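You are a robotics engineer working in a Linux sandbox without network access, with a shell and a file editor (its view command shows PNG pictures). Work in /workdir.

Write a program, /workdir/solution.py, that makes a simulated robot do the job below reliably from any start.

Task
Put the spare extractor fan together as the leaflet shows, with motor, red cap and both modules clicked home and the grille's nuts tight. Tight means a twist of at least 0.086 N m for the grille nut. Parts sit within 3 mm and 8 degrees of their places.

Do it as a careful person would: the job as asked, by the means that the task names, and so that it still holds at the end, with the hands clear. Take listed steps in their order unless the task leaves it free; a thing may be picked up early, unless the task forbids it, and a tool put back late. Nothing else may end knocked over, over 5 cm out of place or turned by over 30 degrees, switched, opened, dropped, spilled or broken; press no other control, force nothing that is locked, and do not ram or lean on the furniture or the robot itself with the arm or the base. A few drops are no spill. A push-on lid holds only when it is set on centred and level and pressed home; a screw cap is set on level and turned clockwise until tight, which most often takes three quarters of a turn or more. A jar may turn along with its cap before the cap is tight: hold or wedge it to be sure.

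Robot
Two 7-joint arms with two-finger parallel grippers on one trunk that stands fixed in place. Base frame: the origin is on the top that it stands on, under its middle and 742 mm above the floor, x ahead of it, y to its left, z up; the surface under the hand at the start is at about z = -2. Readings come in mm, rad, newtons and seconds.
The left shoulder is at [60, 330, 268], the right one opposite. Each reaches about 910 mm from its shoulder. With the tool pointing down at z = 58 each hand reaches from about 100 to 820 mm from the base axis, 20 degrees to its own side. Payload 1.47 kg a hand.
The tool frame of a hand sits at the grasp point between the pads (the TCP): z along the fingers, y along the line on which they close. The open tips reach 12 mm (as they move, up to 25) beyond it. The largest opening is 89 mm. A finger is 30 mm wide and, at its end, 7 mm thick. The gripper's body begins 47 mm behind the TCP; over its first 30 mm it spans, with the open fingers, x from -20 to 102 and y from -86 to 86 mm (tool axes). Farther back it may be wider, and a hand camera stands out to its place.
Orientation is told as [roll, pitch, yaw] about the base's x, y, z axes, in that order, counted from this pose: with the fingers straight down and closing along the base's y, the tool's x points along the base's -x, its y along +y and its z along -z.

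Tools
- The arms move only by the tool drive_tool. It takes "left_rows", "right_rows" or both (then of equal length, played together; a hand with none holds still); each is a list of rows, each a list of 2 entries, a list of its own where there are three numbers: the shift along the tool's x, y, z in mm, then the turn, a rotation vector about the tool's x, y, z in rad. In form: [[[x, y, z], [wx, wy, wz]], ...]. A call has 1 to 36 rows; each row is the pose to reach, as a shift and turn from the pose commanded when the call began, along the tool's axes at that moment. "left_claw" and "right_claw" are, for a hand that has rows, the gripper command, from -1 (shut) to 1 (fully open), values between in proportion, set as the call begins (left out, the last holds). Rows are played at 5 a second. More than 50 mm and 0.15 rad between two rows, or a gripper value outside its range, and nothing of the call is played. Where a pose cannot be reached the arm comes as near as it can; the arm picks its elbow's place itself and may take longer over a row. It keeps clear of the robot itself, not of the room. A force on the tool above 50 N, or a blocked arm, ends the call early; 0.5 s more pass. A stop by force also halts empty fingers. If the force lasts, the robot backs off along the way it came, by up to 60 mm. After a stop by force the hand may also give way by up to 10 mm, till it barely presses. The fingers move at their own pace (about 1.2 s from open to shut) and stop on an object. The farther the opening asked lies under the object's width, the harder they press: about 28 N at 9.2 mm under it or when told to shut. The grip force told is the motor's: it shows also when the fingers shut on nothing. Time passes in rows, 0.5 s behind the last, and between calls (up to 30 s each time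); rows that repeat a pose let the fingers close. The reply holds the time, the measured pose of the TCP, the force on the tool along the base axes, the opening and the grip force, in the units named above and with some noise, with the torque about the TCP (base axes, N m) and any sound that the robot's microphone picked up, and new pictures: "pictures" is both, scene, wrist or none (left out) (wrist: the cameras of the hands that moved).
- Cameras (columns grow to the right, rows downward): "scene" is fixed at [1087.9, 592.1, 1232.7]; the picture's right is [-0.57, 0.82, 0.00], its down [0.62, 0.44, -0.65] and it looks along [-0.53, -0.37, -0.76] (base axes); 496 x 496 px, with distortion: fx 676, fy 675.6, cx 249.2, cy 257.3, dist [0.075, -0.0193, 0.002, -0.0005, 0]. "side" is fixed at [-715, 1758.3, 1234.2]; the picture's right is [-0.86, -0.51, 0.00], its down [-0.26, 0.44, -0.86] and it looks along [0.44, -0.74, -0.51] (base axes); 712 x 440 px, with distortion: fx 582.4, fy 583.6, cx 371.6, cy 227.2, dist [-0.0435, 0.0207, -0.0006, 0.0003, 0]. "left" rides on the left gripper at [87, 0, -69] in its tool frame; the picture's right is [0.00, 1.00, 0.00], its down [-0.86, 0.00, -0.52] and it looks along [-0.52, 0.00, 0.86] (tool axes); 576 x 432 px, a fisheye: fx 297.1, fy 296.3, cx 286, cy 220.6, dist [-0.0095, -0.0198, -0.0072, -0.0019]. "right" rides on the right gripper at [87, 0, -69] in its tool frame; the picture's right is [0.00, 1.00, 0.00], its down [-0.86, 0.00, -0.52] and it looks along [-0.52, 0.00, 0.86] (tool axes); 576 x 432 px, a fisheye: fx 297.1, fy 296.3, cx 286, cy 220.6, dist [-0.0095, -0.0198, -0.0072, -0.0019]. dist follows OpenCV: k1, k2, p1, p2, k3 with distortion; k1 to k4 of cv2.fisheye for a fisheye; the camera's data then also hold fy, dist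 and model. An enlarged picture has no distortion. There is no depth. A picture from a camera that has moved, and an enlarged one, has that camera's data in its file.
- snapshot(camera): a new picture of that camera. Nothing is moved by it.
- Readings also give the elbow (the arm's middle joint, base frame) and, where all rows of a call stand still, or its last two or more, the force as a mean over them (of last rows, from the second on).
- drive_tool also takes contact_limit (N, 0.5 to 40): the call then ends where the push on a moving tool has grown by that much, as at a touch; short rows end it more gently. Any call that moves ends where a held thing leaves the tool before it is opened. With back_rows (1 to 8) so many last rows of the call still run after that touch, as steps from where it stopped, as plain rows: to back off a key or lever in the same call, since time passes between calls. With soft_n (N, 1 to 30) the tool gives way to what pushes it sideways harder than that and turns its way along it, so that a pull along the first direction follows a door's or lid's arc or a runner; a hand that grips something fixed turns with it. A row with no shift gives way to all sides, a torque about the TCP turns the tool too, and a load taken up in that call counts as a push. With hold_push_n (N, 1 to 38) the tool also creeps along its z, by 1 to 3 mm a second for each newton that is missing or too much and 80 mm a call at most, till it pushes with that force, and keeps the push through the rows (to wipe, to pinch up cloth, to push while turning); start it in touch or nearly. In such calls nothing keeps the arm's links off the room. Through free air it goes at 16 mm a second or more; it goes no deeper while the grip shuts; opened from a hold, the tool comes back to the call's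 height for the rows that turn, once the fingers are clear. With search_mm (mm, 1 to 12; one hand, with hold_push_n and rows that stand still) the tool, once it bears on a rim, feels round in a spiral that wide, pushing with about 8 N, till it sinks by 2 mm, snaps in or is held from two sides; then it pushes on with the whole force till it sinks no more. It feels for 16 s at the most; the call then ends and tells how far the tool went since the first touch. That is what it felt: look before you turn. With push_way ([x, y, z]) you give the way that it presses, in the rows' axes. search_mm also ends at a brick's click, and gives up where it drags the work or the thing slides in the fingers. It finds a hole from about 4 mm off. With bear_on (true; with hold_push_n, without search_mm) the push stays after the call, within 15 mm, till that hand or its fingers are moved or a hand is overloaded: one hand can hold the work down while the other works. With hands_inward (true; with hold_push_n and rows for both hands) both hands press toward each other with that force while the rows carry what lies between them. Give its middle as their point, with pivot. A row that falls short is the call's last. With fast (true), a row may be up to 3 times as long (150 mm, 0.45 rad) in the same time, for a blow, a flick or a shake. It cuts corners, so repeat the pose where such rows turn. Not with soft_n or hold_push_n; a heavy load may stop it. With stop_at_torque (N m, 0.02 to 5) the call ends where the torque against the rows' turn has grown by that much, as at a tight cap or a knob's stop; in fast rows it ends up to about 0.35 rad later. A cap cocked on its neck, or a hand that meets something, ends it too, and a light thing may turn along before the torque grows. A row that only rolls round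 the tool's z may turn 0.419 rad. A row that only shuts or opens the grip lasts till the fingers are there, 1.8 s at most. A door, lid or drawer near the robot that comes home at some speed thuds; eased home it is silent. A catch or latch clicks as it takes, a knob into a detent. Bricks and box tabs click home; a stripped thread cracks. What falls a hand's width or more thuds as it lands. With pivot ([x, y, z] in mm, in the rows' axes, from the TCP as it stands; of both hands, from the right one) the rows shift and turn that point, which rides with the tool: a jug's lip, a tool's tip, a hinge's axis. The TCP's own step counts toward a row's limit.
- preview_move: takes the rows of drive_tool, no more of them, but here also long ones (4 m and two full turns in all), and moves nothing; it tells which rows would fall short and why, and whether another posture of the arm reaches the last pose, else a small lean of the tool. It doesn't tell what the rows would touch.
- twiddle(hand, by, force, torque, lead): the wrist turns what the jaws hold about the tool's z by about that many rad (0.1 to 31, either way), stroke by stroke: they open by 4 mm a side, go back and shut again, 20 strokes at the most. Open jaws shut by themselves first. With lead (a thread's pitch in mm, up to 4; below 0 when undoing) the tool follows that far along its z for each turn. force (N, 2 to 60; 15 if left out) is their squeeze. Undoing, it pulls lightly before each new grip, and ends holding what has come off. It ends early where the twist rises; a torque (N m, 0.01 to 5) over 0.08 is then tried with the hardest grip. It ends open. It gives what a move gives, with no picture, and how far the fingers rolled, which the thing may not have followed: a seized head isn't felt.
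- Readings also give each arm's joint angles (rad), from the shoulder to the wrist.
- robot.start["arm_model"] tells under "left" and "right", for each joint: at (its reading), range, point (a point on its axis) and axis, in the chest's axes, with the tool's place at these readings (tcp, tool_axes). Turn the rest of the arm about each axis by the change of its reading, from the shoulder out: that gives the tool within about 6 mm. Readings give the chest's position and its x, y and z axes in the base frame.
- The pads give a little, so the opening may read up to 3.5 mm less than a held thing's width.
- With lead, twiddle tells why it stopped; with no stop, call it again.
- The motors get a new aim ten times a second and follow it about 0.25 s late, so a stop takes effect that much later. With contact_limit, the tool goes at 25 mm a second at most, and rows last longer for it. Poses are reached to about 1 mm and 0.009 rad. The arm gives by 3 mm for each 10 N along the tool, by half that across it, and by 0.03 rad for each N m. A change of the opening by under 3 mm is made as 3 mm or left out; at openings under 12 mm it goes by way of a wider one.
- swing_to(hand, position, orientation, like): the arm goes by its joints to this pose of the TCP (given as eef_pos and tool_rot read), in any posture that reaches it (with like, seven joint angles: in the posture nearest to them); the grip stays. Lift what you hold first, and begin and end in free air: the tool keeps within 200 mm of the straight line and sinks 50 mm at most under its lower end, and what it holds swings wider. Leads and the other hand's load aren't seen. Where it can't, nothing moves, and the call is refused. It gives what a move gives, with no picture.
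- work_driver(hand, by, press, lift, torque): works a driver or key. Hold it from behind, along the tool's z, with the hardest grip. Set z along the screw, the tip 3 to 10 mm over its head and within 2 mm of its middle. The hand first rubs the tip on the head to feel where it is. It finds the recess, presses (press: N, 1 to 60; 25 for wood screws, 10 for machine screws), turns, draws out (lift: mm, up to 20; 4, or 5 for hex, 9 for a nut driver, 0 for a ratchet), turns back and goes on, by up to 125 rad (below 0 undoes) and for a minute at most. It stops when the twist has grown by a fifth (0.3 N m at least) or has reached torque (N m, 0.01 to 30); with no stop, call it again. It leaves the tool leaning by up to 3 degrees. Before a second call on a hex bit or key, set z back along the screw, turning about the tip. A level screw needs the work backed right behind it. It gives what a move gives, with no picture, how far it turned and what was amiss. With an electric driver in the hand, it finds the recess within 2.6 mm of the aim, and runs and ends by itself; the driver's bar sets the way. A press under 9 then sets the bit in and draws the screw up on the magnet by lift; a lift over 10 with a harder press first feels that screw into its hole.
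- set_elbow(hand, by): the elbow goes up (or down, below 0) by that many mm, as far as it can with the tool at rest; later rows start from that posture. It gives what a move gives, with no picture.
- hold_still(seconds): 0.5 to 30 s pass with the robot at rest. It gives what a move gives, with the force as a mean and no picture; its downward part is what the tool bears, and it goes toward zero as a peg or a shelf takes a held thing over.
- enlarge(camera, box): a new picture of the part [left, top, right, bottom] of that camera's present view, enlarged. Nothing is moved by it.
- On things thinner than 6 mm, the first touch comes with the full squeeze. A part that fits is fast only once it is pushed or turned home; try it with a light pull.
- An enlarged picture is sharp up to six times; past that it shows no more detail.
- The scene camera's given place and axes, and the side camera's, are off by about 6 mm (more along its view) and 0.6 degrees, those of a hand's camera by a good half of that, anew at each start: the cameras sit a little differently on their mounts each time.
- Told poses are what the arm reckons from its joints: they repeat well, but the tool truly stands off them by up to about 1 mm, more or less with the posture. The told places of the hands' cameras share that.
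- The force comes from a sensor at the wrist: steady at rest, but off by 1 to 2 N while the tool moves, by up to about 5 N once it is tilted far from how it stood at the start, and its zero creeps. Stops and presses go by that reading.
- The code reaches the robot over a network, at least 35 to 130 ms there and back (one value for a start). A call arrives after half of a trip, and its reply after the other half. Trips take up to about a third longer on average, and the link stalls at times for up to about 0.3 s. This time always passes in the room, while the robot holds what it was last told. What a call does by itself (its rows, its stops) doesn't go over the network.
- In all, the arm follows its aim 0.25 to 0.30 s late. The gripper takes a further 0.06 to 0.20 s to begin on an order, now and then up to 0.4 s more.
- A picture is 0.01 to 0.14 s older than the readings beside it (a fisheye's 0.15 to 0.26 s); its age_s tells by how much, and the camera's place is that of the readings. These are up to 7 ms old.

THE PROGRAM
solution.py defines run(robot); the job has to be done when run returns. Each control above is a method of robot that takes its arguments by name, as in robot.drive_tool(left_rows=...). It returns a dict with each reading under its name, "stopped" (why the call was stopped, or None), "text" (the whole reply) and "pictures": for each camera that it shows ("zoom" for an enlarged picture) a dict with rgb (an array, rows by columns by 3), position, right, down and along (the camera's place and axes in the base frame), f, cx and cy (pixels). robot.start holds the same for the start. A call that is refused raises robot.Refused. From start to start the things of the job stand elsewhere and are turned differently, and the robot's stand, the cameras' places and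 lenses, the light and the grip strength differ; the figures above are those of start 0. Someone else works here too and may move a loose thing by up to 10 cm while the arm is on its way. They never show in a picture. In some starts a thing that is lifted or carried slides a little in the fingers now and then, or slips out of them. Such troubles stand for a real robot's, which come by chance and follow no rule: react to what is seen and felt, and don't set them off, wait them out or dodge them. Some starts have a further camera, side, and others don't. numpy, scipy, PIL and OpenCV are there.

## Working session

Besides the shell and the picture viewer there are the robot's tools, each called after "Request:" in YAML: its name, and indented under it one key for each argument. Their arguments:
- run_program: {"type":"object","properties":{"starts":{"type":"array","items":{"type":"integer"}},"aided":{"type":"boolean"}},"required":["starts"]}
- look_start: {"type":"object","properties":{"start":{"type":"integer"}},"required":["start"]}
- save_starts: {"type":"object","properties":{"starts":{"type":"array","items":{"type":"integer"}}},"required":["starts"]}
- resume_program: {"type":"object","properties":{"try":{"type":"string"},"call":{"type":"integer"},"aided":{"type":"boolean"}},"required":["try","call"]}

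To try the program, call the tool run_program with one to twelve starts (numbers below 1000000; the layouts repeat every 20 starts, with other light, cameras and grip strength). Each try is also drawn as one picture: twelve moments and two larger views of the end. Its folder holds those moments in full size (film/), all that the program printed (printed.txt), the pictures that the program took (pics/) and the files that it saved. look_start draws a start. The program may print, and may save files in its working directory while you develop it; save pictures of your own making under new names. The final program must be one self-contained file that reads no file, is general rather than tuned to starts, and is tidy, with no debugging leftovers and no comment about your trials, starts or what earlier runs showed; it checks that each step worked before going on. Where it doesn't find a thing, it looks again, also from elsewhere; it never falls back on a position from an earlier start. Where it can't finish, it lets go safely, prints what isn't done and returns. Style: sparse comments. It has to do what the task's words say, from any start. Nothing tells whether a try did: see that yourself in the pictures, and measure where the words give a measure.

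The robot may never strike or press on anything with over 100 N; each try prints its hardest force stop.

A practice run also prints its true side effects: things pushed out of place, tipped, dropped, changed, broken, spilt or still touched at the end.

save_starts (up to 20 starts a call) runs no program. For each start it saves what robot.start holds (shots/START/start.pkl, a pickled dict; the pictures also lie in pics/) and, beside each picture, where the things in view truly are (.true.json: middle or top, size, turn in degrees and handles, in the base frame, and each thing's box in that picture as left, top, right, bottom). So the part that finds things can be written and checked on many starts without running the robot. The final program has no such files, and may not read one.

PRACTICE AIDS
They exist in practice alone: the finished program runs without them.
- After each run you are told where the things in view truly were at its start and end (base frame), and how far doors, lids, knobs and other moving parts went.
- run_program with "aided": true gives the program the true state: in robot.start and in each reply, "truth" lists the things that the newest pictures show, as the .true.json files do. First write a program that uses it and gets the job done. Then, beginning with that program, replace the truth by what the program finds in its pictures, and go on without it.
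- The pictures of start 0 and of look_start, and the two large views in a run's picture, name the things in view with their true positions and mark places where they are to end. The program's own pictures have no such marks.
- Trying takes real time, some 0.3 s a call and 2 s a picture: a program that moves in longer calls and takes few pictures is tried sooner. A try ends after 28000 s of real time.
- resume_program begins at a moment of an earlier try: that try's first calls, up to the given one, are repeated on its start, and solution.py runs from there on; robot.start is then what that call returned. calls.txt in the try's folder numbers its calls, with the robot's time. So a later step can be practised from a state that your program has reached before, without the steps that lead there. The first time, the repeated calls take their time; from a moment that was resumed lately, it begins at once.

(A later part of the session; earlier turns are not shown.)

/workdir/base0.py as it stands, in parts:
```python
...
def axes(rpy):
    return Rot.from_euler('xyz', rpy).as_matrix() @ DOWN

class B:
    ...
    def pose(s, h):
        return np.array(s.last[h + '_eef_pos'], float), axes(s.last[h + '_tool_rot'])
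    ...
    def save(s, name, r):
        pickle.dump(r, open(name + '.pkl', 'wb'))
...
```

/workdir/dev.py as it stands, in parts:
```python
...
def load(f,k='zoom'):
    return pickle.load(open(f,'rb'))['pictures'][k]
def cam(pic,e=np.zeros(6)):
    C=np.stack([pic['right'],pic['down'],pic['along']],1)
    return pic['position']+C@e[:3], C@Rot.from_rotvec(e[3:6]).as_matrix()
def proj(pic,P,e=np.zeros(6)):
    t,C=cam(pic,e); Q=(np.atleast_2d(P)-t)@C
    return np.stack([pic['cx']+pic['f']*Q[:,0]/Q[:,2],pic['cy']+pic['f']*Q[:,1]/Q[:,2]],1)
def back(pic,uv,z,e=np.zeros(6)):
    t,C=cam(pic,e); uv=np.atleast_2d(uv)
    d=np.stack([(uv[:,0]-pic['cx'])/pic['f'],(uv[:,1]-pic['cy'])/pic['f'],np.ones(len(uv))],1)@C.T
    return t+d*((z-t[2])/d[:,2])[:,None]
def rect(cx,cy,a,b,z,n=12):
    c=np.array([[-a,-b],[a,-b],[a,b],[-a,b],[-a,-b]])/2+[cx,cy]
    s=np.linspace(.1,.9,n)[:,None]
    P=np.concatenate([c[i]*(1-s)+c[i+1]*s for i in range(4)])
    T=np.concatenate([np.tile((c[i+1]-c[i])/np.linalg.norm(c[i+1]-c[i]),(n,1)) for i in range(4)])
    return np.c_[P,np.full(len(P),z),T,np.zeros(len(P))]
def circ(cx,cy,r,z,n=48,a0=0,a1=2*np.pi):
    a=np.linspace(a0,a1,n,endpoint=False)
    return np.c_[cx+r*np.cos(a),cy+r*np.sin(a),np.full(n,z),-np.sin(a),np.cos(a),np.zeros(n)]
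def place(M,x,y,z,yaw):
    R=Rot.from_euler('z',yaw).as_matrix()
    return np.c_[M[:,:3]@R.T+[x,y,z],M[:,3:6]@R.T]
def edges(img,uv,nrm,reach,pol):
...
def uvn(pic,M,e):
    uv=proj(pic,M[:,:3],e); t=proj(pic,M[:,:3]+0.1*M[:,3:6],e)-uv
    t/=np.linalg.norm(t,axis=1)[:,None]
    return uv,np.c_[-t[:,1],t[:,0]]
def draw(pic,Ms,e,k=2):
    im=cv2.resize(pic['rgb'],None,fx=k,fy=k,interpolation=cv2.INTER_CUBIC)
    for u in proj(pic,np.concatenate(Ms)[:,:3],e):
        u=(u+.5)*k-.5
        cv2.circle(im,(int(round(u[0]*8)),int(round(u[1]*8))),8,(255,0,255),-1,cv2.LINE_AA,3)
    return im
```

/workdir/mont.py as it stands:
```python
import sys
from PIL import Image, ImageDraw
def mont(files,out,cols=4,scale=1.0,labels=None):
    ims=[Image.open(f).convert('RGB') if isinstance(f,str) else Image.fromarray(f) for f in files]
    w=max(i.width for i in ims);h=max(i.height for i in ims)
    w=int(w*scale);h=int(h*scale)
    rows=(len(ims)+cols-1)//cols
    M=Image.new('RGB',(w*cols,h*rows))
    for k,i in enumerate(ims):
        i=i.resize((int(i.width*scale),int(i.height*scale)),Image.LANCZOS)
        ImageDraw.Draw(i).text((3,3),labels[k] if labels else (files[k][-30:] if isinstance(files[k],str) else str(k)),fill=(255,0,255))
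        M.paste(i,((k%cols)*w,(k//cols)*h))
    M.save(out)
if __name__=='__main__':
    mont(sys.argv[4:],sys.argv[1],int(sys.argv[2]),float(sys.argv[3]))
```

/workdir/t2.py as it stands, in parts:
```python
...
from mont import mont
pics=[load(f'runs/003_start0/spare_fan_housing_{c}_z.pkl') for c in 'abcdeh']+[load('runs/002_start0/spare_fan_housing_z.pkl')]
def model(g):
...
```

View /workdir/v/a.png

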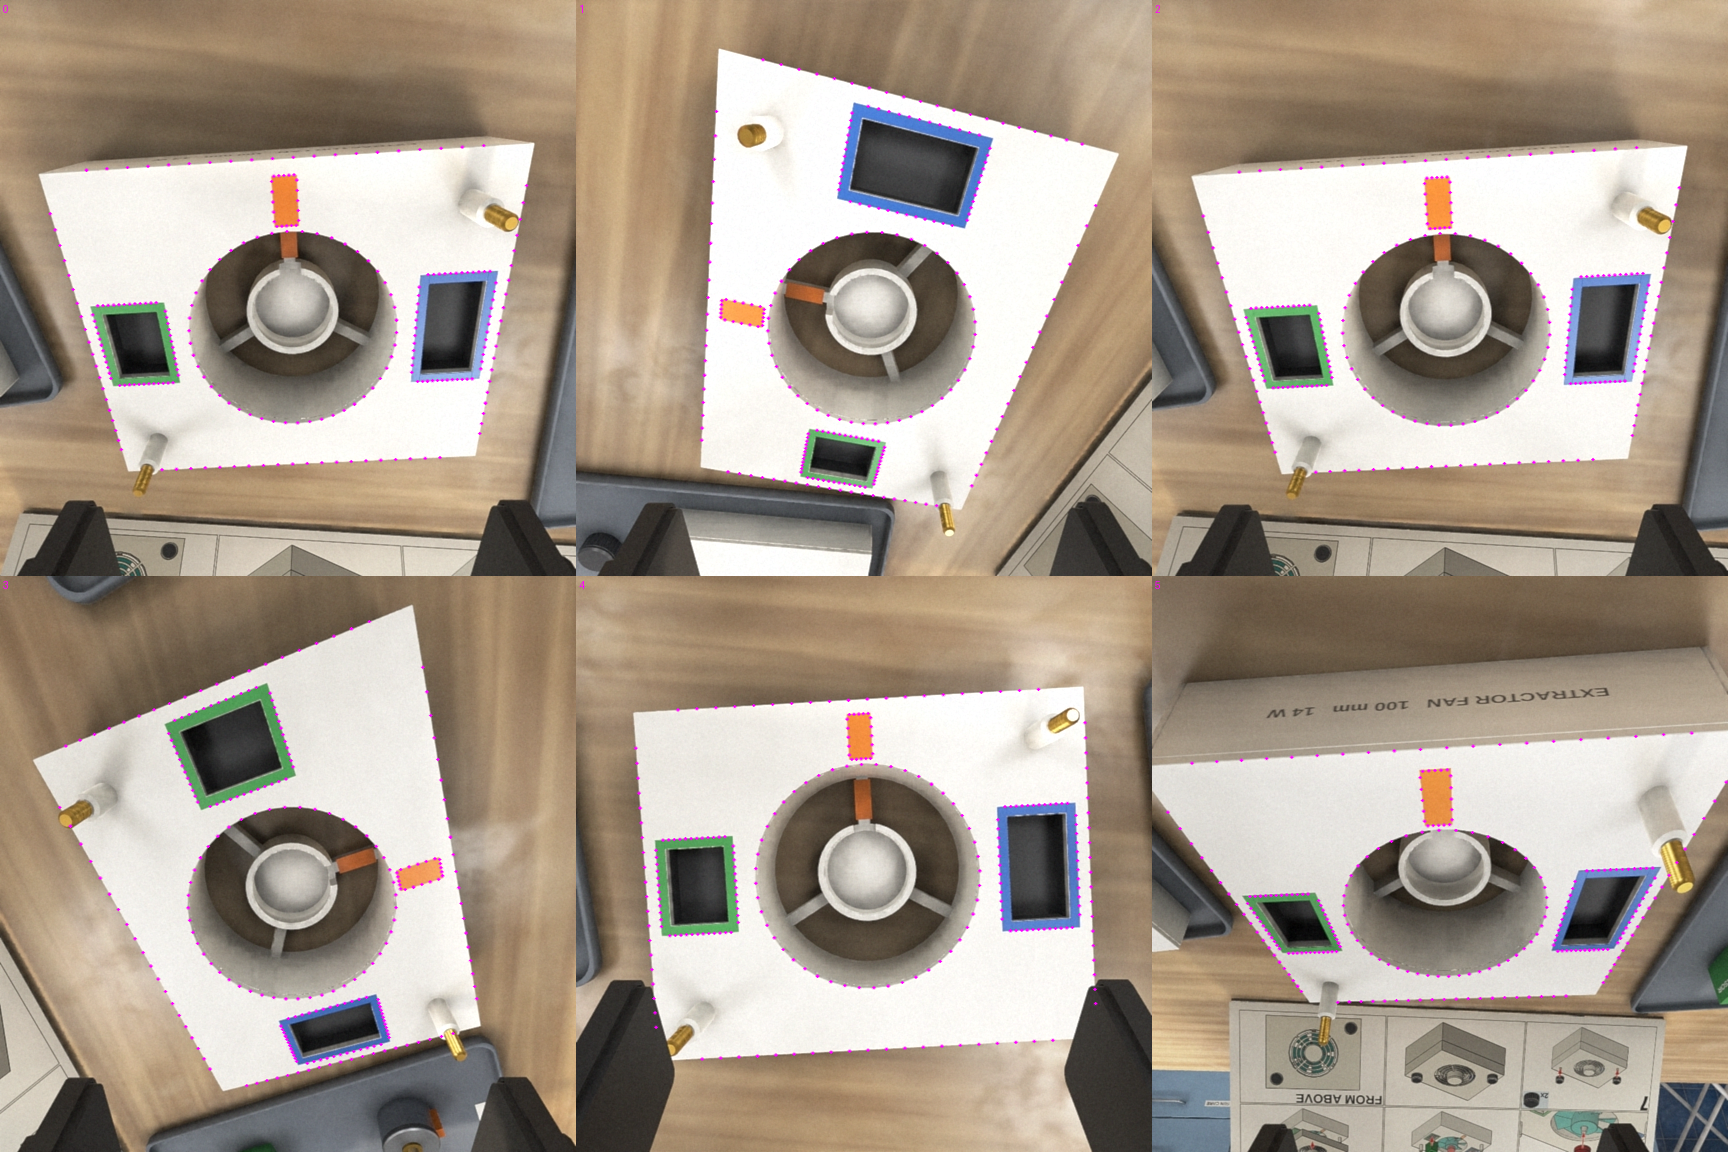

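```bash
cd /workdir; cat > t3.py <<'E'
from dev import *
from mont import mont
x=np.load('x0.npy'); e=x[:6]
P={c:load(f'runs/003_start0/spare_fan_housing_{c}_z.pkl') for c in 'abcdefgh'}
def tri(obs):
    s=least_squares(lambda X:np.concatenate([proj(P[c],X,e)[0]-u for c,u in obs]),[346,60,50])
    return Rot.from_euler('z',-x[9]).apply(s.x-x[6:9]),abs(s.fun).max()
print('stud1',tri([('a',(510,224)),('e',(1072-576,715-576)),('d',(461,1054-576)),('h',(1684-1152,885-576))]))
print('stud2',tri([('a',(139,491)),('d',(66,820-576)),('b',(949-576,532))]))
def fitm(pics,mk,g,reaches=(8,5,3,2),e=e):
    g=np.array(g,float)
    for reach in reaches:
        W=mk(g); obs=[]
        for p in pics:
            img=cv2.GaussianBlur(p['rgb'].astype('f4'),(0,0),0.7)
            uv,n=uvn(p,W,e); q,ok=edges(img,uv,n,reach,0); obs.append((q,n,ok))
        s=least_squares(lambda g:np.concatenate([(((proj(p,mk(g)[:,:3],e)-q)*n).sum(1))[ok] for p,(q,n,ok) in zip(pics,obs)]),g,loss='soft_l1',f_scale=.5); g=s.x
    print(g,np.median(abs(s.fun))); return g
H=lambda M:place(M,*x[6:10])
ps=[P[c] for c in 'fgabde']
g=fitm(ps,lambda g:H(circ(g[0],g[1],g[2],g[3])),[0,0,24.5,-32],(14,8,4,2))
Ms=[H(circ(*g)),H(circ(0,0,21.5,g[3])),H(circ(0,0,20.4,g[3]-2)),H(circ(0,0,20.4,-42)),H(circ(0,0,48,-50))]
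print(Rot.from_euler('z',-x[9]).apply(back(P['f'],[(1407-1152,737-576),(1482-1152,734-576)],x[8]+g[3],e)-x[6:9]))
out=[draw(P[c],Ms,e,1.5) for c in 'fg']
# motor
pm=[load('runs/002_start0/fan_motor_z.pkl'),load('runs/003_start0/fan_motor_a_z.pkl'),load('runs/005_start0/fan_motor_b_z.pkl')]
g=fitm(pm[1:],lambda g:circ(g[0],g[1],g[2],g[3]),[315,262,7,33],(20,10,5,3))
g2=fitm(pm[1:],lambda g:circ(g[0],g[1],g[2],g[3]),[315,262,3,63],(15,10,5,3))
g3=fitm(pm[1:],lambda g:circ(g[0],g[1],g[2],g[3]),[g[0],g[1],19,31],(6,5,3))
z=x[8]-50+4
Ms=[circ(g[0],g[1],20,z),circ(g[0],g[1],19,z+30),circ(g[0],g[1],7,z+32),circ(g[0],g[1],3,z+62,16)]
out+=[draw(p,Ms,e,1.5) for p in pm[1:]]
mont(out,'v/a.png',2)
E
python3 t3.py
```

```text
stud1 (array([-54.975,  74.045,  39.12 ]), np.float64(2.1131199742563354))
stud2 (array([ 54.811, -73.636,  39.78 ]), np.float64(1.1149449827038325))
[ -0.034   0.078  23.828 -31.907] 0.2306774504594088
[[-24.161  -5.012 -31.907]
 [-23.98    5.445 -31.907]]
[314.792 262.408   6.984  33.61 ] 0.25281845157187677
[314.749 262.349   4.082  62.702] 0.4552408308915274
[314.76  262.402  18.893  31.657] 0.3426781333161344
```

View /workdir/v/a.png

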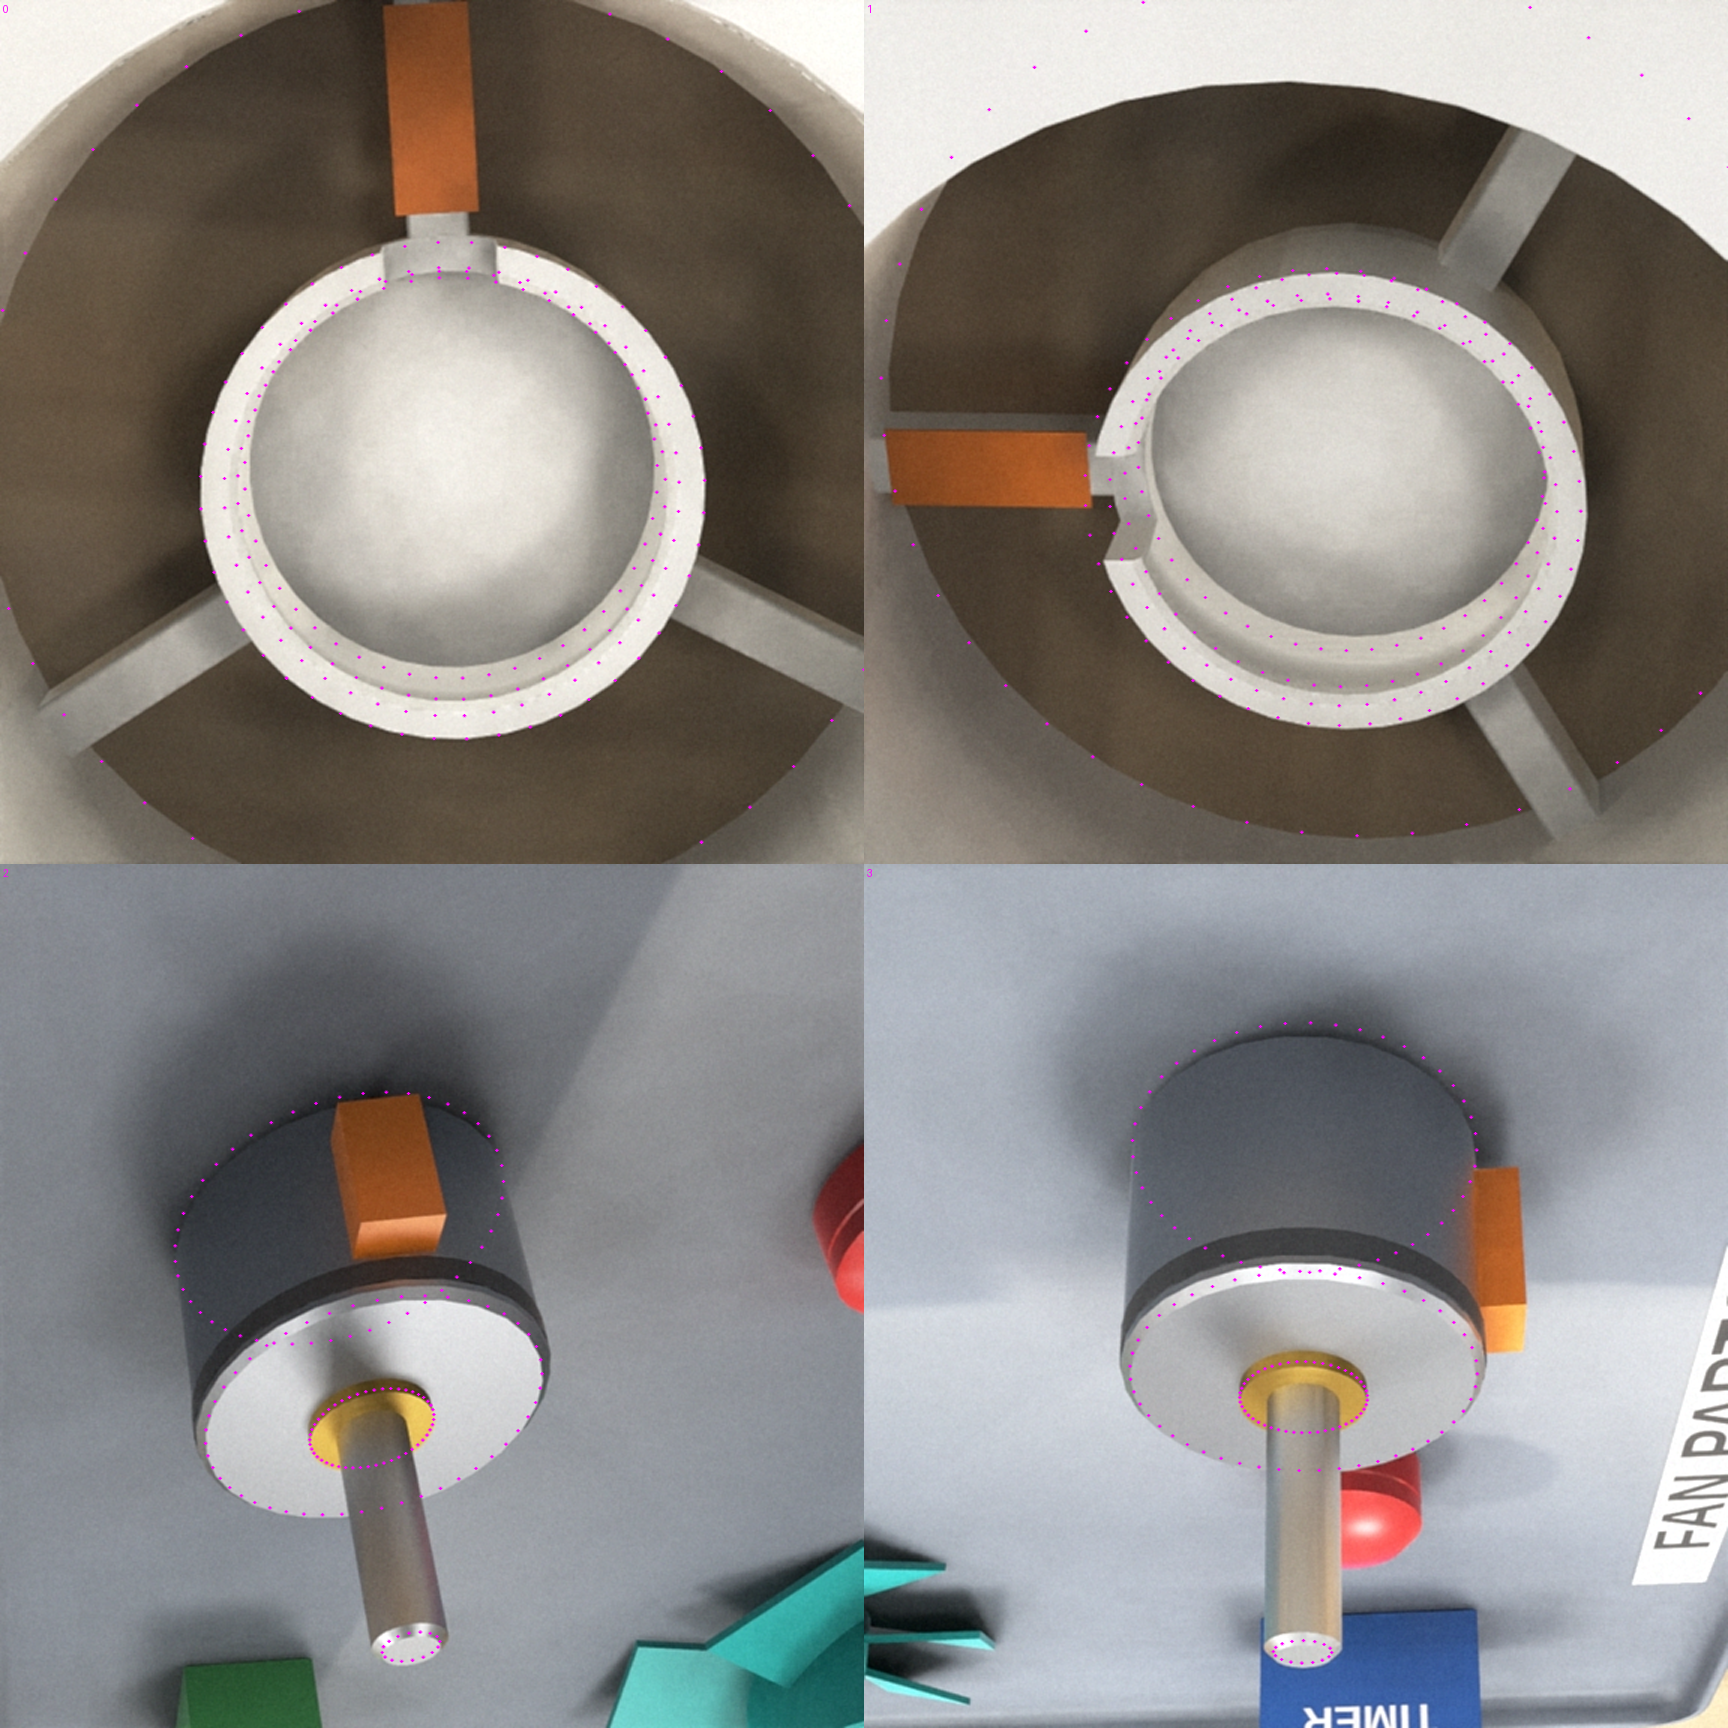

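```bash
cd /workdir; cat base0.py > solution.py; cat >> solution.py <<'E'

def run(robot):
    b = B(robot)
    h = 'left'
    p, R = b.pose(h)
    def go(q, rpy, n=None, hold=0, **kw):
        nonlocal p, R
        q = np.array(q, float)
        d = R.T @ (q - p); w = Rot.from_matrix(R.T @ axes(rpy)).as_rotvec()
        n = n or int(max(1, np.ceil(np.linalg.norm(d) / 40), np.ceil(np.linalg.norm(w) / 0.14)))
        rows = [[(d * k / n).tolist(), (w * k / n).tolist()] for k in range(1, n + 1)]
        r = robot.drive_tool(left_rows=rows + rows[-1:] * hold, **kw)
        p, R = q, axes(rpy)
        e = Rot.from_matrix(axes(r['left_tool_rot']) @ R.T).as_rotvec()
        print(q, 'n', n, hold, 'err', np.round(r['left_eef_pos'] - q, 1), np.round(e * 1000), r['time'], r['left_wrist_force'])
        return r
    Y = [0, 0, 1.57]
    go([346, 60, 180], Y)
    for i in range(3): go([346, 60, 180], Y)
    r = robot.hold_still(seconds=0.5); print(r['text'])
    for i in range(1, 9): go([346 + 0.2 * i, 60, 180], Y)
    for i in range(1, 9): go([347.6 - 0.2 * i, 60, 180], Y)
    for i in range(1, 6): go([346, 60 + 0.5 * i, 180], Y)
    for i in range(1, 6): go([346, 62.5 - 0.5 * i, 180], Y)
    for i in range(1, 6): go([346, 60, 180 - 2 * i], Y)
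    for i in range(1, 4): go([346, 60, 170 - 10 * i], Y)
    for i in range(3):
        go([346, 60, 170], Y, hold=2)
        go([346, 60, 140], Y, hold=2)
    for i in range(3):
        go([346, 60, 170], Y, n=10)
        go([346, 60, 140], Y, n=10, contact_limit=5)
    for i in range(3):
        go([346, 260, 170], Y)
        go([346, 60, 170], Y)
    for c in (1, 0.1, -0.45, -0.82, -1):
        r = go([346, 60, 170], Y, hold=3, left_claw=c)
        z = robot.enlarge(camera='left', box=[136, 180, 436, 400]); z['reading'] = r
        b.save(f'fing{c}', z)
        z = robot.enlarge(camera='left', box=[216, 220, 356, 340]); z['reading'] = r
        b.save(f'fingb{c}', z)
E
```

```text
(no output)
```

Request:
run_program:
  starts: [0]
  aided: true

```text
start 0: the program ran to its end; ended at 83 s after 72 calls; force stops 0; side effects: none; picture: runs/006_start0/film.png
truly, at the start (base frame, mm): spare fan housing middle [346.0, 60.0, 43.0], turned -87.0 degrees; fan impeller middle [419.0, 393.0, 13.0], turned -83.0 degrees; fan grille middle [332.0, -208.0, 24.0], turned -81.0 degrees; fan motor middle [313.0, 262.0, 33.0], turned -83.0 degrees; impeller cap middle [306.0, 332.0, 9.0], turned -83.0 degrees; timer module middle [297.0, 401.0, 19.0], turned -83.0 degrees; damp sensor module middle [434.0, 278.0, 19.0], turned -83.0 degrees; grille nut middle [203.0, -177.0, 10.0], turned -81.0 degrees; grille nut middle [218.0, -276.0, 10.0], turned -81.0 degrees; fan leaflet middle [617.0, 66.0, 130.0], turned -95.0 degrees; fan parts tray middle [366.0, 335.0, 4.0], turned -83.0 degrees; fan cover tray middle [287.0, -215.0, 4.0], turned -81.0 degrees
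truly, at the end (base frame, mm): spare fan housing middle [346.0, 60.0, 43.0], turned -87.0 degrees; fan impeller middle [419.0, 393.0, 13.0], turned -83.0 degrees; fan grille middle [332.0, -208.0, 24.0], turned -81.0 degrees; fan motor middle [313.0, 262.0, 33.0], turned -83.0 degrees; impeller cap middle [306.0, 332.0, 9.0], turned -83.0 degrees; timer module middle [297.0, 401.0, 19.0], turned -83.0 degrees; damp sensor module middle [434.0, 278.0, 19.0], turned -83.0 degrees; grille nut middle [203.0, -177.0, 10.0], turned -81.0 degrees; grille nut middle [218.0, -276.0, 10.0], turned -81.0 degrees; fan leaflet middle [617.0, 66.0, 130.0], turned -95.0 degrees; fan parts tray middle [366.0, 335.0, 4.0], turned -83.0 degrees; fan cover tray middle [287.0, -215.0, 4.0], turned -81.0 degrees
0 err [ 0.2 -0.3  0. ] [ 3. -0. -1.] 28.4 [0.0, 0.3, -0.4]
[346.  60. 178.] n 1 0 err [ 0.5 -0.5 -0.2] [ 3. -0. -1.] 29.3 [0.0, 0.6, 0.2]
[346.  60. 176.] n 1 0 err [ 0.2 -0.4 -0.2] [ 3. -0. -1.] 30.1 [-0.2, 0.7, 0.1]
[346.  60. 174.] n 1 0 err [ 0.2 -0.5  0.3] [ 3. -0. -1.] 31.0 [0.1, 0.7, 0.2]
[346.  60. 172.] n 1 0 err [ 0.2 -0.1  0.6] [ 3. -0. -1.] 31.8 [-0.2, 0.7, 0.3]
[346.  60. 170.] n 1 0 err [ 0.1  0.  -0.1] [ 3. -0. -1.] 32.6 [-0.2, 0.5, 0.0]
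[346.  60. 160.] n 1 0 err [-0.3  0.3  0.4] [ 3. -0. -1.] 33.5 [0.0, 0.8, 0.2]
[346.  60. 150.] n 1 0 err [ 0.2 -0.2  0.1] [ 5. -0. -1.] 34.3 [0.0, 0.3, 0.0]
[346.  60. 140.] n 1 0 err [-0.2  0.4  0.8] [ 3. -0. -1.] 35.2 [-0.2, 0.5, 0.0]
[346.  60. 170.] n 1 2 err [ 0.2 -0.3  0.5] [ 3. -0. -1.] 36.4 [-0.2, 0.1, -0.1]
[346.  60. 140.] n 1 2 err [-0.1  0.5  0.2] [ 3. -0. -1.] 37.6 [0.0, 0.5, -0.1]
[346.  60. 170.] n 1 2 err [0.  0.5 0. ] [ 3. -0. -1.] 38.9 [-0.1, 0.6, -0.1]
[346.  60. 140.] n 1 2 err [-0.1  0.3  0.4] [ 3. -0. -1.] 40.1 [-0.2, 0.4, 0.3]
[346.  60. 170.] n 1 2 err [ 0.5 -0.1  0.1] [ 3. -0. -1.] 41.4 [-0.3, 0.2, 0.2]
[346.  60. 140.] n 1 2 err [0.2 0.2 0.3] [ 3. -0. -1.] 42.6 [0.0, 0.7, 0.0]
[346.  60. 170.] n 10 0 err [0.3 0.2 0.3] [ 3. -0. -1.] 45.2 [0.1, 0.5, 0.1]
[346.  60. 140.] n 10 0 err [0.  0.  0.2] [ 3. -0. -1.] 47.9 [-0.1, 0.5, 0.1]
[346.  60. 170.] n 10 0 err [0.3 0.1 0.1] [ 3. -0. -1.] 50.5 [-0.2, 0.6, 0.0]
[346.  60. 140.] n 10 0 err [0.4 0.2 0. ] [ 3. -0. -1.] 53.1 [0.0, 0.7, 0.2]
[346.  60. 170.] n 10 0 err [ 0.1 -0.3  0.1] [ 3. -0. -1.] 55.8 [0.0, 0.8, 0.1]
[346.  60. 140.] n 10 0 err [ 0.1 -0.2  0.1] [ 3. -0. -1.] 58.4 [-0.3, 0.7, 0.1]
[346. 260. 170.] n 6 0 err [ 0.   0.2 -0.3] [ 0.  0. -1.] 60.3 [0.0, 0.4, 0.2]
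[346.  60. 170.] n 6 0 err [0.6 0.4 0.7] [ 0.  0. -1.] 62.9 [-0.4, 0.9, -0.1]
[346. 260. 170.] n 6 0 err [ 0.7 -0.4  0.3] [ 0.  0. -1.] 65.5 [-0.2, 0.8, -0.2]
[346.  60. 170.] n 6 0 err [0.7 0.7 0. ] [ 0.  0. -1.] 68.2 [0.2, 0.7, 0.1]
[346. 260. 170.] n 6 0 err [ 0.9 -0.6 -0.1] [ 0.  0. -1.] 70.8 [0.0, 0.6, -0.1]
[346.  60. 170.] n 6 0 err [ 0.2 -0.9  0.3] [ 4. -0. -1.] 72.7 [-0.1, 0.3, 0.4]
[346.  60. 170.] n 1 3 err [0.8 0.6 0.3] [ 0.  0. -1.] 74.9 [-0.3, 0.1, 0.1]
[346.  60. 170.] n 1 3 err [0.7 0.5 0.3] [ 0.  0. -1.] 77.1 [-0.3, 0.1, 0.2]
[346.  60. 170.] n 1 3 err [0.7 0.5 0.3] [ 0.  0. -1.] 79.2 [-0.3, 0.1, 0.1]
[346.  60. 170.] n 1 3 err [0.7 0.6 0.2] [ 0.  0. -1.] 81.2 [-0.2, 0.2, 0.1]
[346.  60. 170.] n 1 3 err [0.7 0.6 0.2] [ 0.  0. -1.] 83.0 [-0.3, 0.1, 0.1]
```

```bash
cd /workdir; cat runs/006_start0/printed.txt | grep -v '^right\|^chest'; python3 mont.py v/a.png 4 0.8 $(ls runs/006_start0/pics/*zoom.png)
```

```text
[346.  60. 180.] n 12 0 err [ 0.3 -0.1  0.3] [5. 0. 3.] 3.0 [-0.1, 0.3, 0.4]
[346.  60. 180.] n 1 0 err [ 0.2 -0.1  0.2] [ 3. -0. -1.] 3.9 [0.0, 0.4, 0.2]
[346.  60. 180.] n 1 0 err [ 0.2 -0.2  0.2] [ 3. -0. -1.] 4.7 [0.0, 0.4, 0.3]
[346.  60. 180.] n 1 0 err [ 0.2 -0.2  0.2] [ 3. -0. -1.] 5.5 [-0.1, 0.5, 0.2]
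time: 6.6
left_eef_pos: [346.2, 59.8, 180.2]
left_tool_rot: [0.0, -0.003, 1.569]
left_wrist_force: [0.0, 0.5, 0.2]
left_mean force: [-0.05, 0.41, 0.29]
left_wrist_torque: [-0.08, 0.0, 0.0]
left_width: 89.0
left_grasp_force: 0.2
left_joint angles: [1.121, -0.204, -0.351, 2.389, -0.089, 0.949, -0.744]
left_elbow: [70.9, 348.2, 565.1]
[346.2  60.  180. ] n 1 0 err [ 0.  -0.2  0.2] [ 3. -0. -1.] 7.5 [-0.1, 0.5, 0.3]
[346.4  60.  180. ] n 1 0 err [-0.2 -0.2  0.2] [ 3. -0. -1.] 8.3 [-0.1, 0.4, 0.2]
[346.6  60.  180. ] n 1 0 err [-0.4 -0.2  0.2] [ 3. -0. -1.] 9.2 [-0.1, 0.5, 0.3]
[346.8  60.  180. ] n 1 0 err [0.3 0.4 0.3] [ 3. -0. -1.] 10.0 [-0.1, 0.4, 0.3]
[347.  60. 180.] n 1 0 err [0.1 0.3 0.3] [ 3. -0. -1.] 10.8 [-0.1, 0.4, 0.5]
[347.2  60.  180. ] n 1 0 err [-0.2  0.3  0.3] [ 3. -0. -1.] 11.7 [-0.1, 0.4, 0.6]
[347.4  60.  180. ] n 1 0 err [-0.4  0.3  0.3] [ 3. -0. -1.] 12.5 [0.0, 0.5, 0.4]
[347.6  60.  180. ] n 1 0 err [ 0.  -0.5  0.2] [ 3. -0. -1.] 13.3 [-0.2, 0.3, 0.3]
[347.4  60.  180. ] n 1 0 err [ 0.2 -0.5  0.2] [ 3. -0. -1.] 14.2 [-0.2, 0.2, 0.2]
[347.2  60.  180. ] n 1 0 err [ 0.4 -0.5  0.2] [ 3. -0. -1.] 15.0 [-0.1, 0.3, 0.3]
[347.  60. 180.] n 1 0 err [0.  0.6 0.1] [ 3. -0. -1.] 15.9 [-0.4, 0.2, 0.2]
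[346.8  60.  180. ] n 1 0 err [0.2 0.6 0.1] [ 3. -0. -1.] 16.7 [-0.4, 0.1, 0.4]
[346.6  60.  180. ] n 1 0 err [0.4 0.6 0.1] [ 3. -0. -1.] 17.5 [-0.4, 0.2, 0.4]
[346.4  60.  180. ] n 1 0 err [0.6 0.6 0.1] [ 3. -0. -1.] 18.4 [-0.4, 0.1, 0.4]
[346.2  60.  180. ] n 1 0 err [ 0.1 -0.3  0.1] [ 3. -0. -1.] 19.2 [-0.3, 0.2, 0.4]
[346.  60. 180.] n 1 0 err [ 0.3 -0.3  0.1] [ 3. -0. -1.] 20.1 [-0.4, 0.2, 0.3]
[346.   60.5 180. ] n 1 0 err [ 0.3 -0.8  0.1] [ 3. -0. -1.] 20.9 [-0.4, 0.2, 0.3]
[346.  61. 180.] n 1 0 err [0.4 0.  0.2] [ 3. -0. -1.] 21.7 [0.0, 0.5, 0.2]
[346.   61.5 180. ] n 1 0 err [ 0.4 -0.6  0.2] [ 3. -0. -1.] 22.6 [0.0, 0.4, 0.2]
[346.  62. 180.] n 1 0 err [-0.1  0.   0.2] [ 3. -0. -1.] 23.4 [-0.1, 0.2, -0.2]
[346.   62.5 180. ] n 1 0 err [ 0.  -0.5  0.2] [ 3. -0. -1.] 24.2 [-0.1, 0.3, -0.1]
[346.  62. 180.] n 1 0 err [0.  0.  0.2] [ 3. -0. -1.] 25.1 [-0.1, 0.3, -0.1]
[346.   61.5 180. ] n 1 0 err [0.  0.5 0.2] [ 3. -0. -1.] 25.9 [-0.1, 0.2, -0.1]
[346.  61. 180.] n 1 0 err [0.4 0.2 0. ] [ 3. -0. -1.] 26.8 [0.0, 0.3, -0.1]
[346.   60.5 180. ] n 1 0 err [-0.1 -0.1  0.1] [ 3. -0. -1.] 27.6 [-0.2, 0.3, -0.4]
[346.  60. 180.] n 1 0 err [ 0.2 -0.3  0. ] [ 3. -0. -1.] 28.4 [0.0, 0.3, -0.4]
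[346.  60. 178.] n 1 0 err [ 0.5 -0.5 -0.2] [ 3. -0. -1.] 29.3 [0.0, 0.6, 0.2]
[346.  60. 176.] n 1 0 err [ 0.2 -0.4 -0.2] [ 3. -0. -1.] 30.1 [-0.2, 0.7, 0.1]
[346.  60. 174.] n 1 0 err [ 0.2 -0.5  0.3] [ 3. -0. -1.] 31.0 [0.1, 0.7, 0.2]
[346.  60. 172.] n 1 0 err [ 0.2 -0.1  0.6] [ 3. -0. -1.] 31.8 [-0.2, 0.7, 0.3]
[346.  60. 170.] n 1 0 err [ 0.1  0.  -0.1] [ 3. -0. -1.] 32.6 [-0.2, 0.5, 0.0]
[346.  60. 160.] n 1 0 err [-0.3  0.3  0.4] [ 3. -0. -1.] 33.5 [0.0, 0.8, 0.2]
[346.  60. 150.] n 1 0 err [ 0.2 -0.2  0.1] [ 5. -0. -1.] 34.3 [0.0, 0.3, 0.0]
[346.  60. 140.] n 1 0 err [-0.2  0.4  0.8] [ 3. -0. -1.] 35.2 [-0.2, 0.5, 0.0]
[346.  60. 170.] n 1 2 err [ 0.2 -0.3  0.5] [ 3. -0. -1.] 36.4 [-0.2, 0.1, -0.1]
[346.  60. 140.] n 1 2 err [-0.1  0.5  0.2] [ 3. -0. -1.] 37.6 [0.0, 0.5, -0.1]
[346.  60. 170.] n 1 2 err [0.  0.5 0. ] [ 3. -0. -1.] 38.9 [-0.1, 0.6, -0.1]
[346.  60. 140.] n 1 2 err [-0.1  0.3  0.4] [ 3. -0. -1.] 40.1 [-0.2, 0.4, 0.3]
[346.  60. 170.] n 1 2 err [ 0.5 -0.1  0.1] [ 3. -0. -1.] 41.4 [-0.3, 0.2, 0.2]
[346.  60. 140.] n 1 2 err [0.2 0.2 0.3] [ 3. -0. -1.] 42.6 [0.0, 0.7, 0.0]
[346.  60. 170.] n 10 0 err [0.3 0.2 0.3] [ 3. -0. -1.] 45.2 [0.1, 0.5, 0.1]
[346.  60. 140.] n 10 0 err [0.  0.  0.2] [ 3. -0. -1.] 47.9 [-0.1, 0.5, 0.1]
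[346.  60. 170.] n 10 0 err [0.3 0.1 0.1] [ 3. -0. -1.] 50.5 [-0.2, 0.6, 0.0]
[346.  60. 140.] n 10 0 err [0.4 0.2 0. ] [ 3. -0. -1.] 53.1 [0.0, 0.7, 0.2]
[346.  60. 170.] n 10 0 err [ 0.1 -0.3  0.1] [ 3. -0. -1.] 55.8 [0.0, 0.8, 0.1]
[346.  60. 140.] n 10 0 err [ 0.1 -0.2  0.1] [ 3. -0. -1.] 58.4 [-0.3, 0.7, 0.1]
[346. 260. 170.] n 6 0 err [ 0.   0.2 -0.3] [ 0.  0. -1.] 60.3 [0.0, 0.4, 0.2]
[346.  60. 170.] n 6 0 err [0.6 0.4 0.7] [ 0.  0. -1.] 62.9 [-0.4, 0.9, -0.1]
[346. 260. 170.] n 6 0 err [ 0.7 -0.4  0.3] [ 0.  0. -1.] 65.5 [-0.2, 0.8, -0.2]
[346.  60. 170.] n 6 0 err [0.7 0.7 0. ] [ 0.  0. -1.] 68.2 [0.2, 0.7, 0.1]
[346. 260. 170.] n 6 0 err [ 0.9 -0.6 -0.1] [ 0.  0. -1.] 70.8 [0.0, 0.6, -0.1]
[346.  60. 170.] n 6 0 err [ 0.2 -0.9  0.3] [ 4. -0. -1.] 72.7 [-0.1, 0.3, 0.4]
[346.  60. 170.] n 1 3 err [0.8 0.6 0.3] [ 0.  0. -1.] 74.9 [-0.3, 0.1, 0.1]
[346.  60. 170.] n 1 3 err [0.7 0.5 0.3] [ 0.  0. -1.] 77.1 [-0.3, 0.1, 0.2]
[346.  60. 170.] n 1 3 err [0.7 0.5 0.3] [ 0.  0. -1.] 79.2 [-0.3, 0.1, 0.1]
[346.  60. 170.] n 1 3 err [0.7 0.6 0.2] [ 0.  0. -1.] 81.2 [-0.2, 0.2, 0.1]
[346.  60. 170.] n 1 3 err [0.7 0.6 0.2] [ 0.  0. -1.] 83.0 [-0.3, 0.1, 0.1]
```

View /workdir/v/a.png

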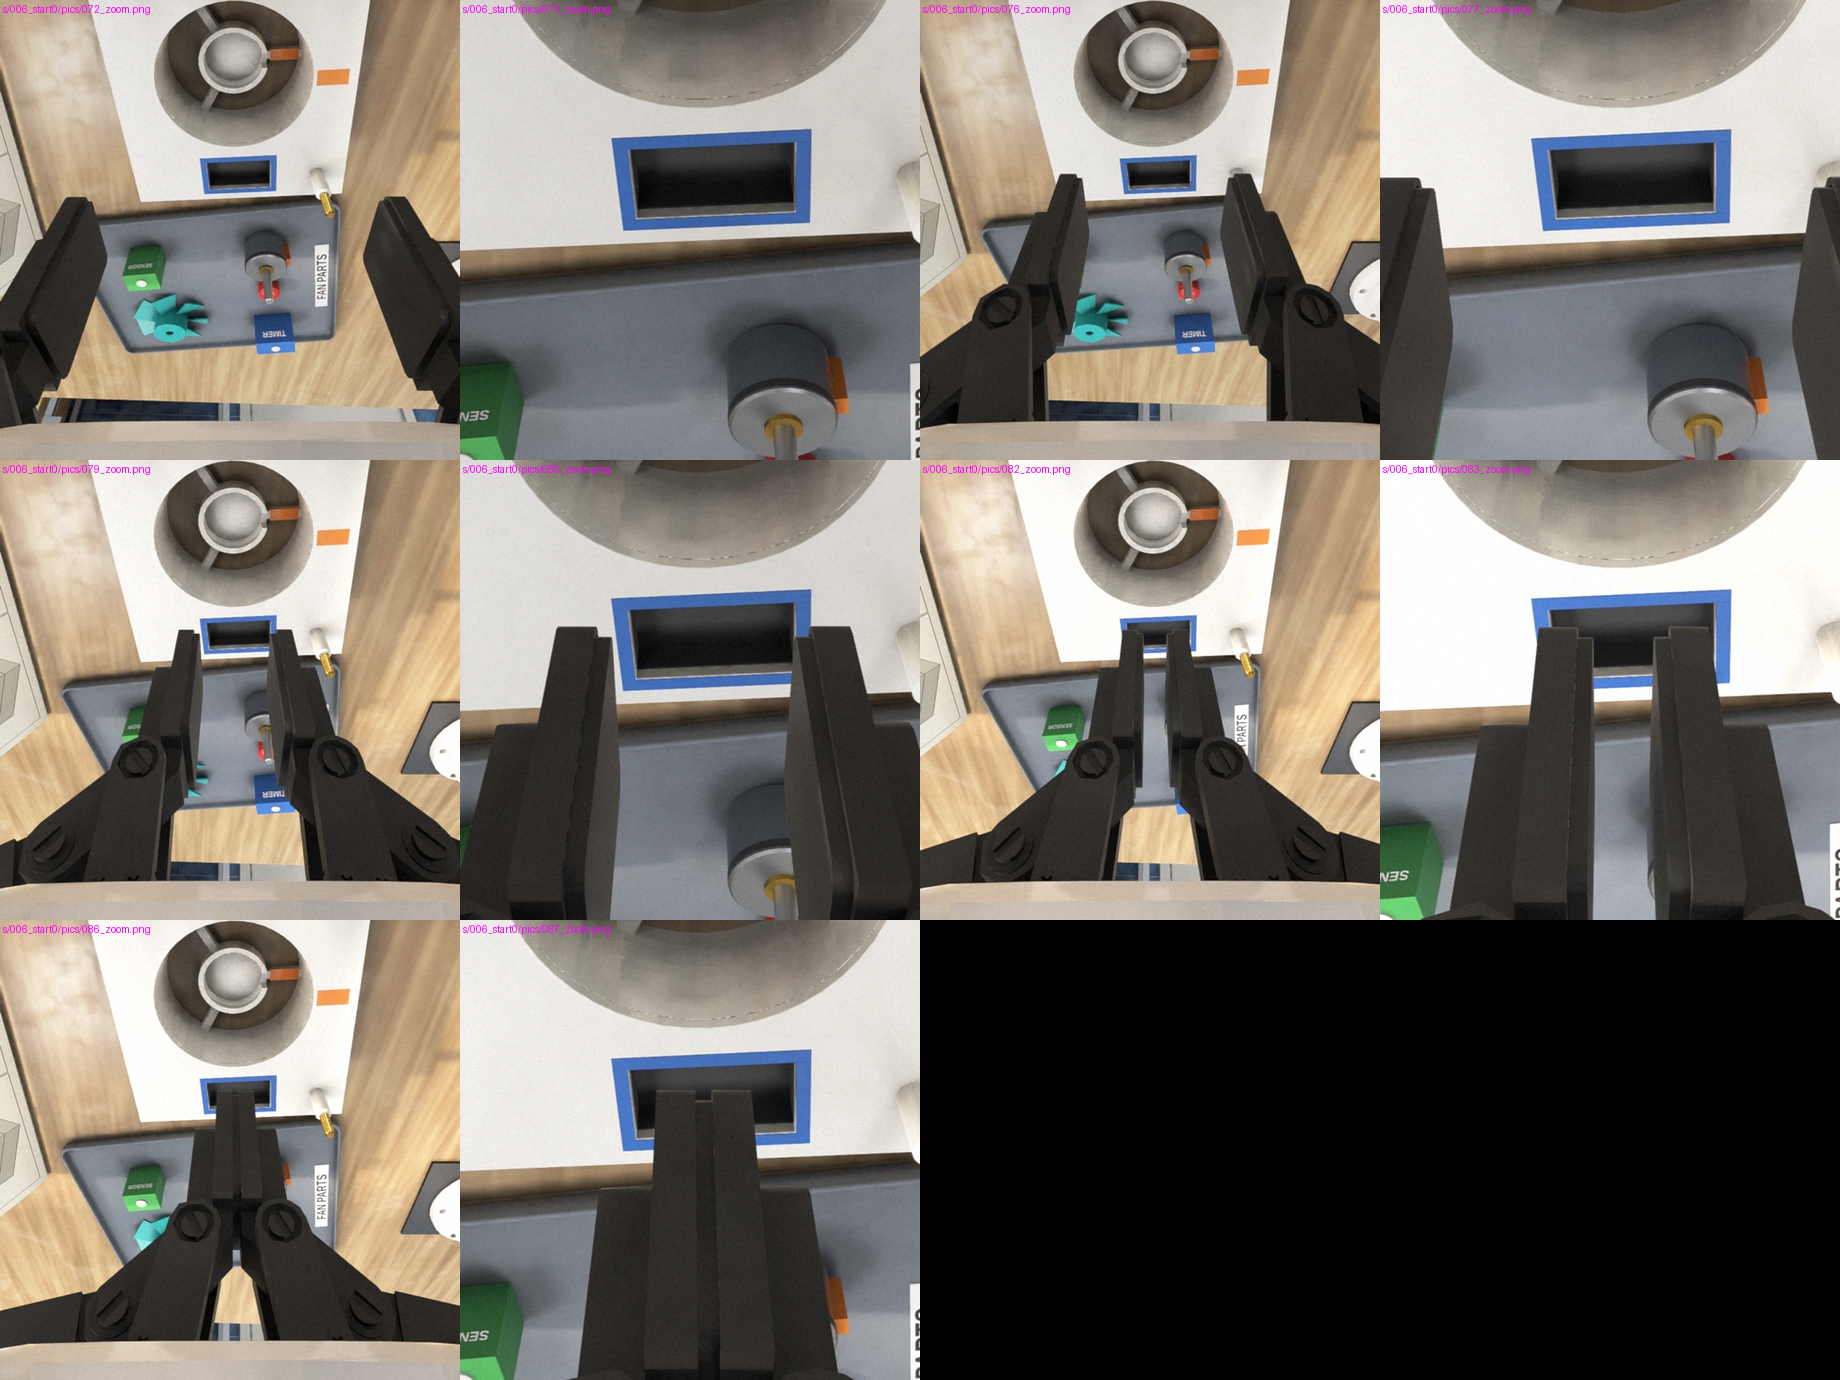

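```bash
cd /workdir; cat >> dev.py <<'E'
def fitm(pics,mk,g,e,reaches=(8,5,3,2),name=''):
    g=np.array(g,float)
    for reach in reaches:
        W=mk(g); obs=[]
        for p in pics:
            img=cv2.GaussianBlur(p['rgb'].astype('f4'),(0,0),0.7)
            uv,n=uvn(p,W,e); q,ok=edges(img,uv,n,reach,0); obs.append((q,n,ok))
        s=least_squares(lambda g:np.concatenate([(((proj(p,mk(g)[:,:3],e)-q)*n).sum(1))[ok] for p,(q,n,ok) in zip(pics,obs)]),g,loss='soft_l1',f_scale=.5); g=s.x
    print(name,g,np.median(abs(s.fun))); return g
def tri(obs,e):
    s=least_squares(lambda X:np.concatenate([proj(p,X,e)[0]-u for p,u in obs]),obs[0][0]['position']+150*obs[0][0]['along'])
    return s.x,abs(s.fun).max()
E
cat > t4.py <<'E'
from dev import *
from base0 import axes
x=np.load('x0.npy'); e=x[:6]
L=lambda n:[load(f'runs/002_start0/{n}_z.pkl'),load(f'runs/005_start0/{n}_a_z.pkl')]
p=L('fan_impeller'); X,_=tri([(p[0],(866-576,893-576)),(p[1],(300,952-576))],e); print(X,_)
g=fitm(p,lambda g:circ(*g),[X[0],X[1],18.5,X[2]],e,(5,3,2),'hub')
print('blade',[tri([(p[0],a),(p[1],b)],e) for a,b in [((657-576,856-576),(355,736-576)),((665-576,984-576),(198,787-576))]])
print('hole',np.linalg.norm(np.diff(back(p[0],[(840-576,893-576),(891-576,893-576)],X[2],e),axis=0)),np.linalg.norm(np.diff(back(p[0],[(846-576,893-576),(888-576,893-576)],2,e),axis=0)))
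for n,a,u0,u1 in(('timer_module',44,(306,904-576),(1461-1152,456)),('damp_sensor_module',32,(1446-1152,903-576),(884-576,1039-576))):
    p=L(n); X,_=tri([(p[0],u0),(p[1],u1)],e); print(X,_)
    fitm(p,lambda g:place(rect(0,0,g[4],g[5],0),*g[:4]),[X[0],X[1],X[2]-1.5,.12,a,24],e,name=n)
    fitm(p,lambda g:circ(*g),[X[0],X[1],5,X[2]],e,(4,3,2),'button')
p=L('impeller_cap'); X,_=tri([(p[0],(1458-1152,327)),(p[1],(894-576,376))],e); print(X,_)
fitm(p,lambda g:circ(*g,a0=2.1+1.6,a1=2.1+4.7),[X[0],X[1],12,X[2]],e,(5,3,2),'cap')
pm=[load('runs/003_start0/fan_motor_a_z.pkl'),load('runs/005_start0/fan_motor_b_z.pkl')]
for a,b in (((1378-1152,1312-1152),(437,203)),((1393-1152,1391-1152),(442,294))):
    X,_=tri([(pm[0],a),(pm[1],b)],e); print('plug',Rot.from_euler('z',-.125).apply(X-[314.8,262.4,1.6]),_)
for c,us in (('-1',[(657,1090),(751,1090)]),('-0.45',[(557,627),(853,627)])):
    r=pickle.load(open(f'runs/006_start0/fingb{c}.pkl','rb')); p=r['pictures']['zoom']; rd=r['reading']
    R=axes(rd['left_tool_rot']); t,C=cam(p,e)
    for u in us:
        u=np.array([u[0]-460,u[1]%460])/.8
        d=R.T@C@np.array([(u[0]-p['cx'])/p['f'],(u[1]-p['cy'])/p['f'],1]); o=R.T@(t-rd['left_eef_pos'])
        print(c,rd['left_width'],o+d*(24.5-o[2])/d[2])
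E
python3 t4.py
```

```text
[419.067 391.481  22.994] 0.8410783352325097
hub [419.164 391.724  18.942  22.842] 0.3285985407436778
blade [(array([411.669, 347.652,   2.999]), np.float64(0.9071927841489469)), (array([437.714, 350.983,  11.377]), np.float64(0.870505639940518))]
hole 9.755017029660737 8.874577354343133
[296.957 401.544  35.248] 0.3706871508976519
timer_module [296.961 401.534  34.128   0.132  44.04   24.086] 0.4368455773920375
button [296.937 401.526   5.036  35.299] 0.3501396555137843
[433.58  277.158  35.804] 1.4790532848214752
damp_sensor_module [433.741 277.12   34.838   0.133  31.564  24.033] 0.41828515640425445
button [433.448 277.099   5.014  35.997] 0.2410297646070084
[306.095 332.506  10.049] 0.171463994783835
cap [306.056 332.44   12.049  11.132] 0.11376694742809106
plug [-24.481  -4.38    6.252] 0.002808793221390715
plug [-24.479  -4.413  24.136] 0.24431206551605555
-1 0.0 [13.611 -6.271 24.5  ]
-1 0.0 [13.658  6.105 24.5  ]
-0.45 24.0 [ 13.957 -19.3    24.5  ]
-0.45 24.0 [14.103 19.584 24.5  ]
```

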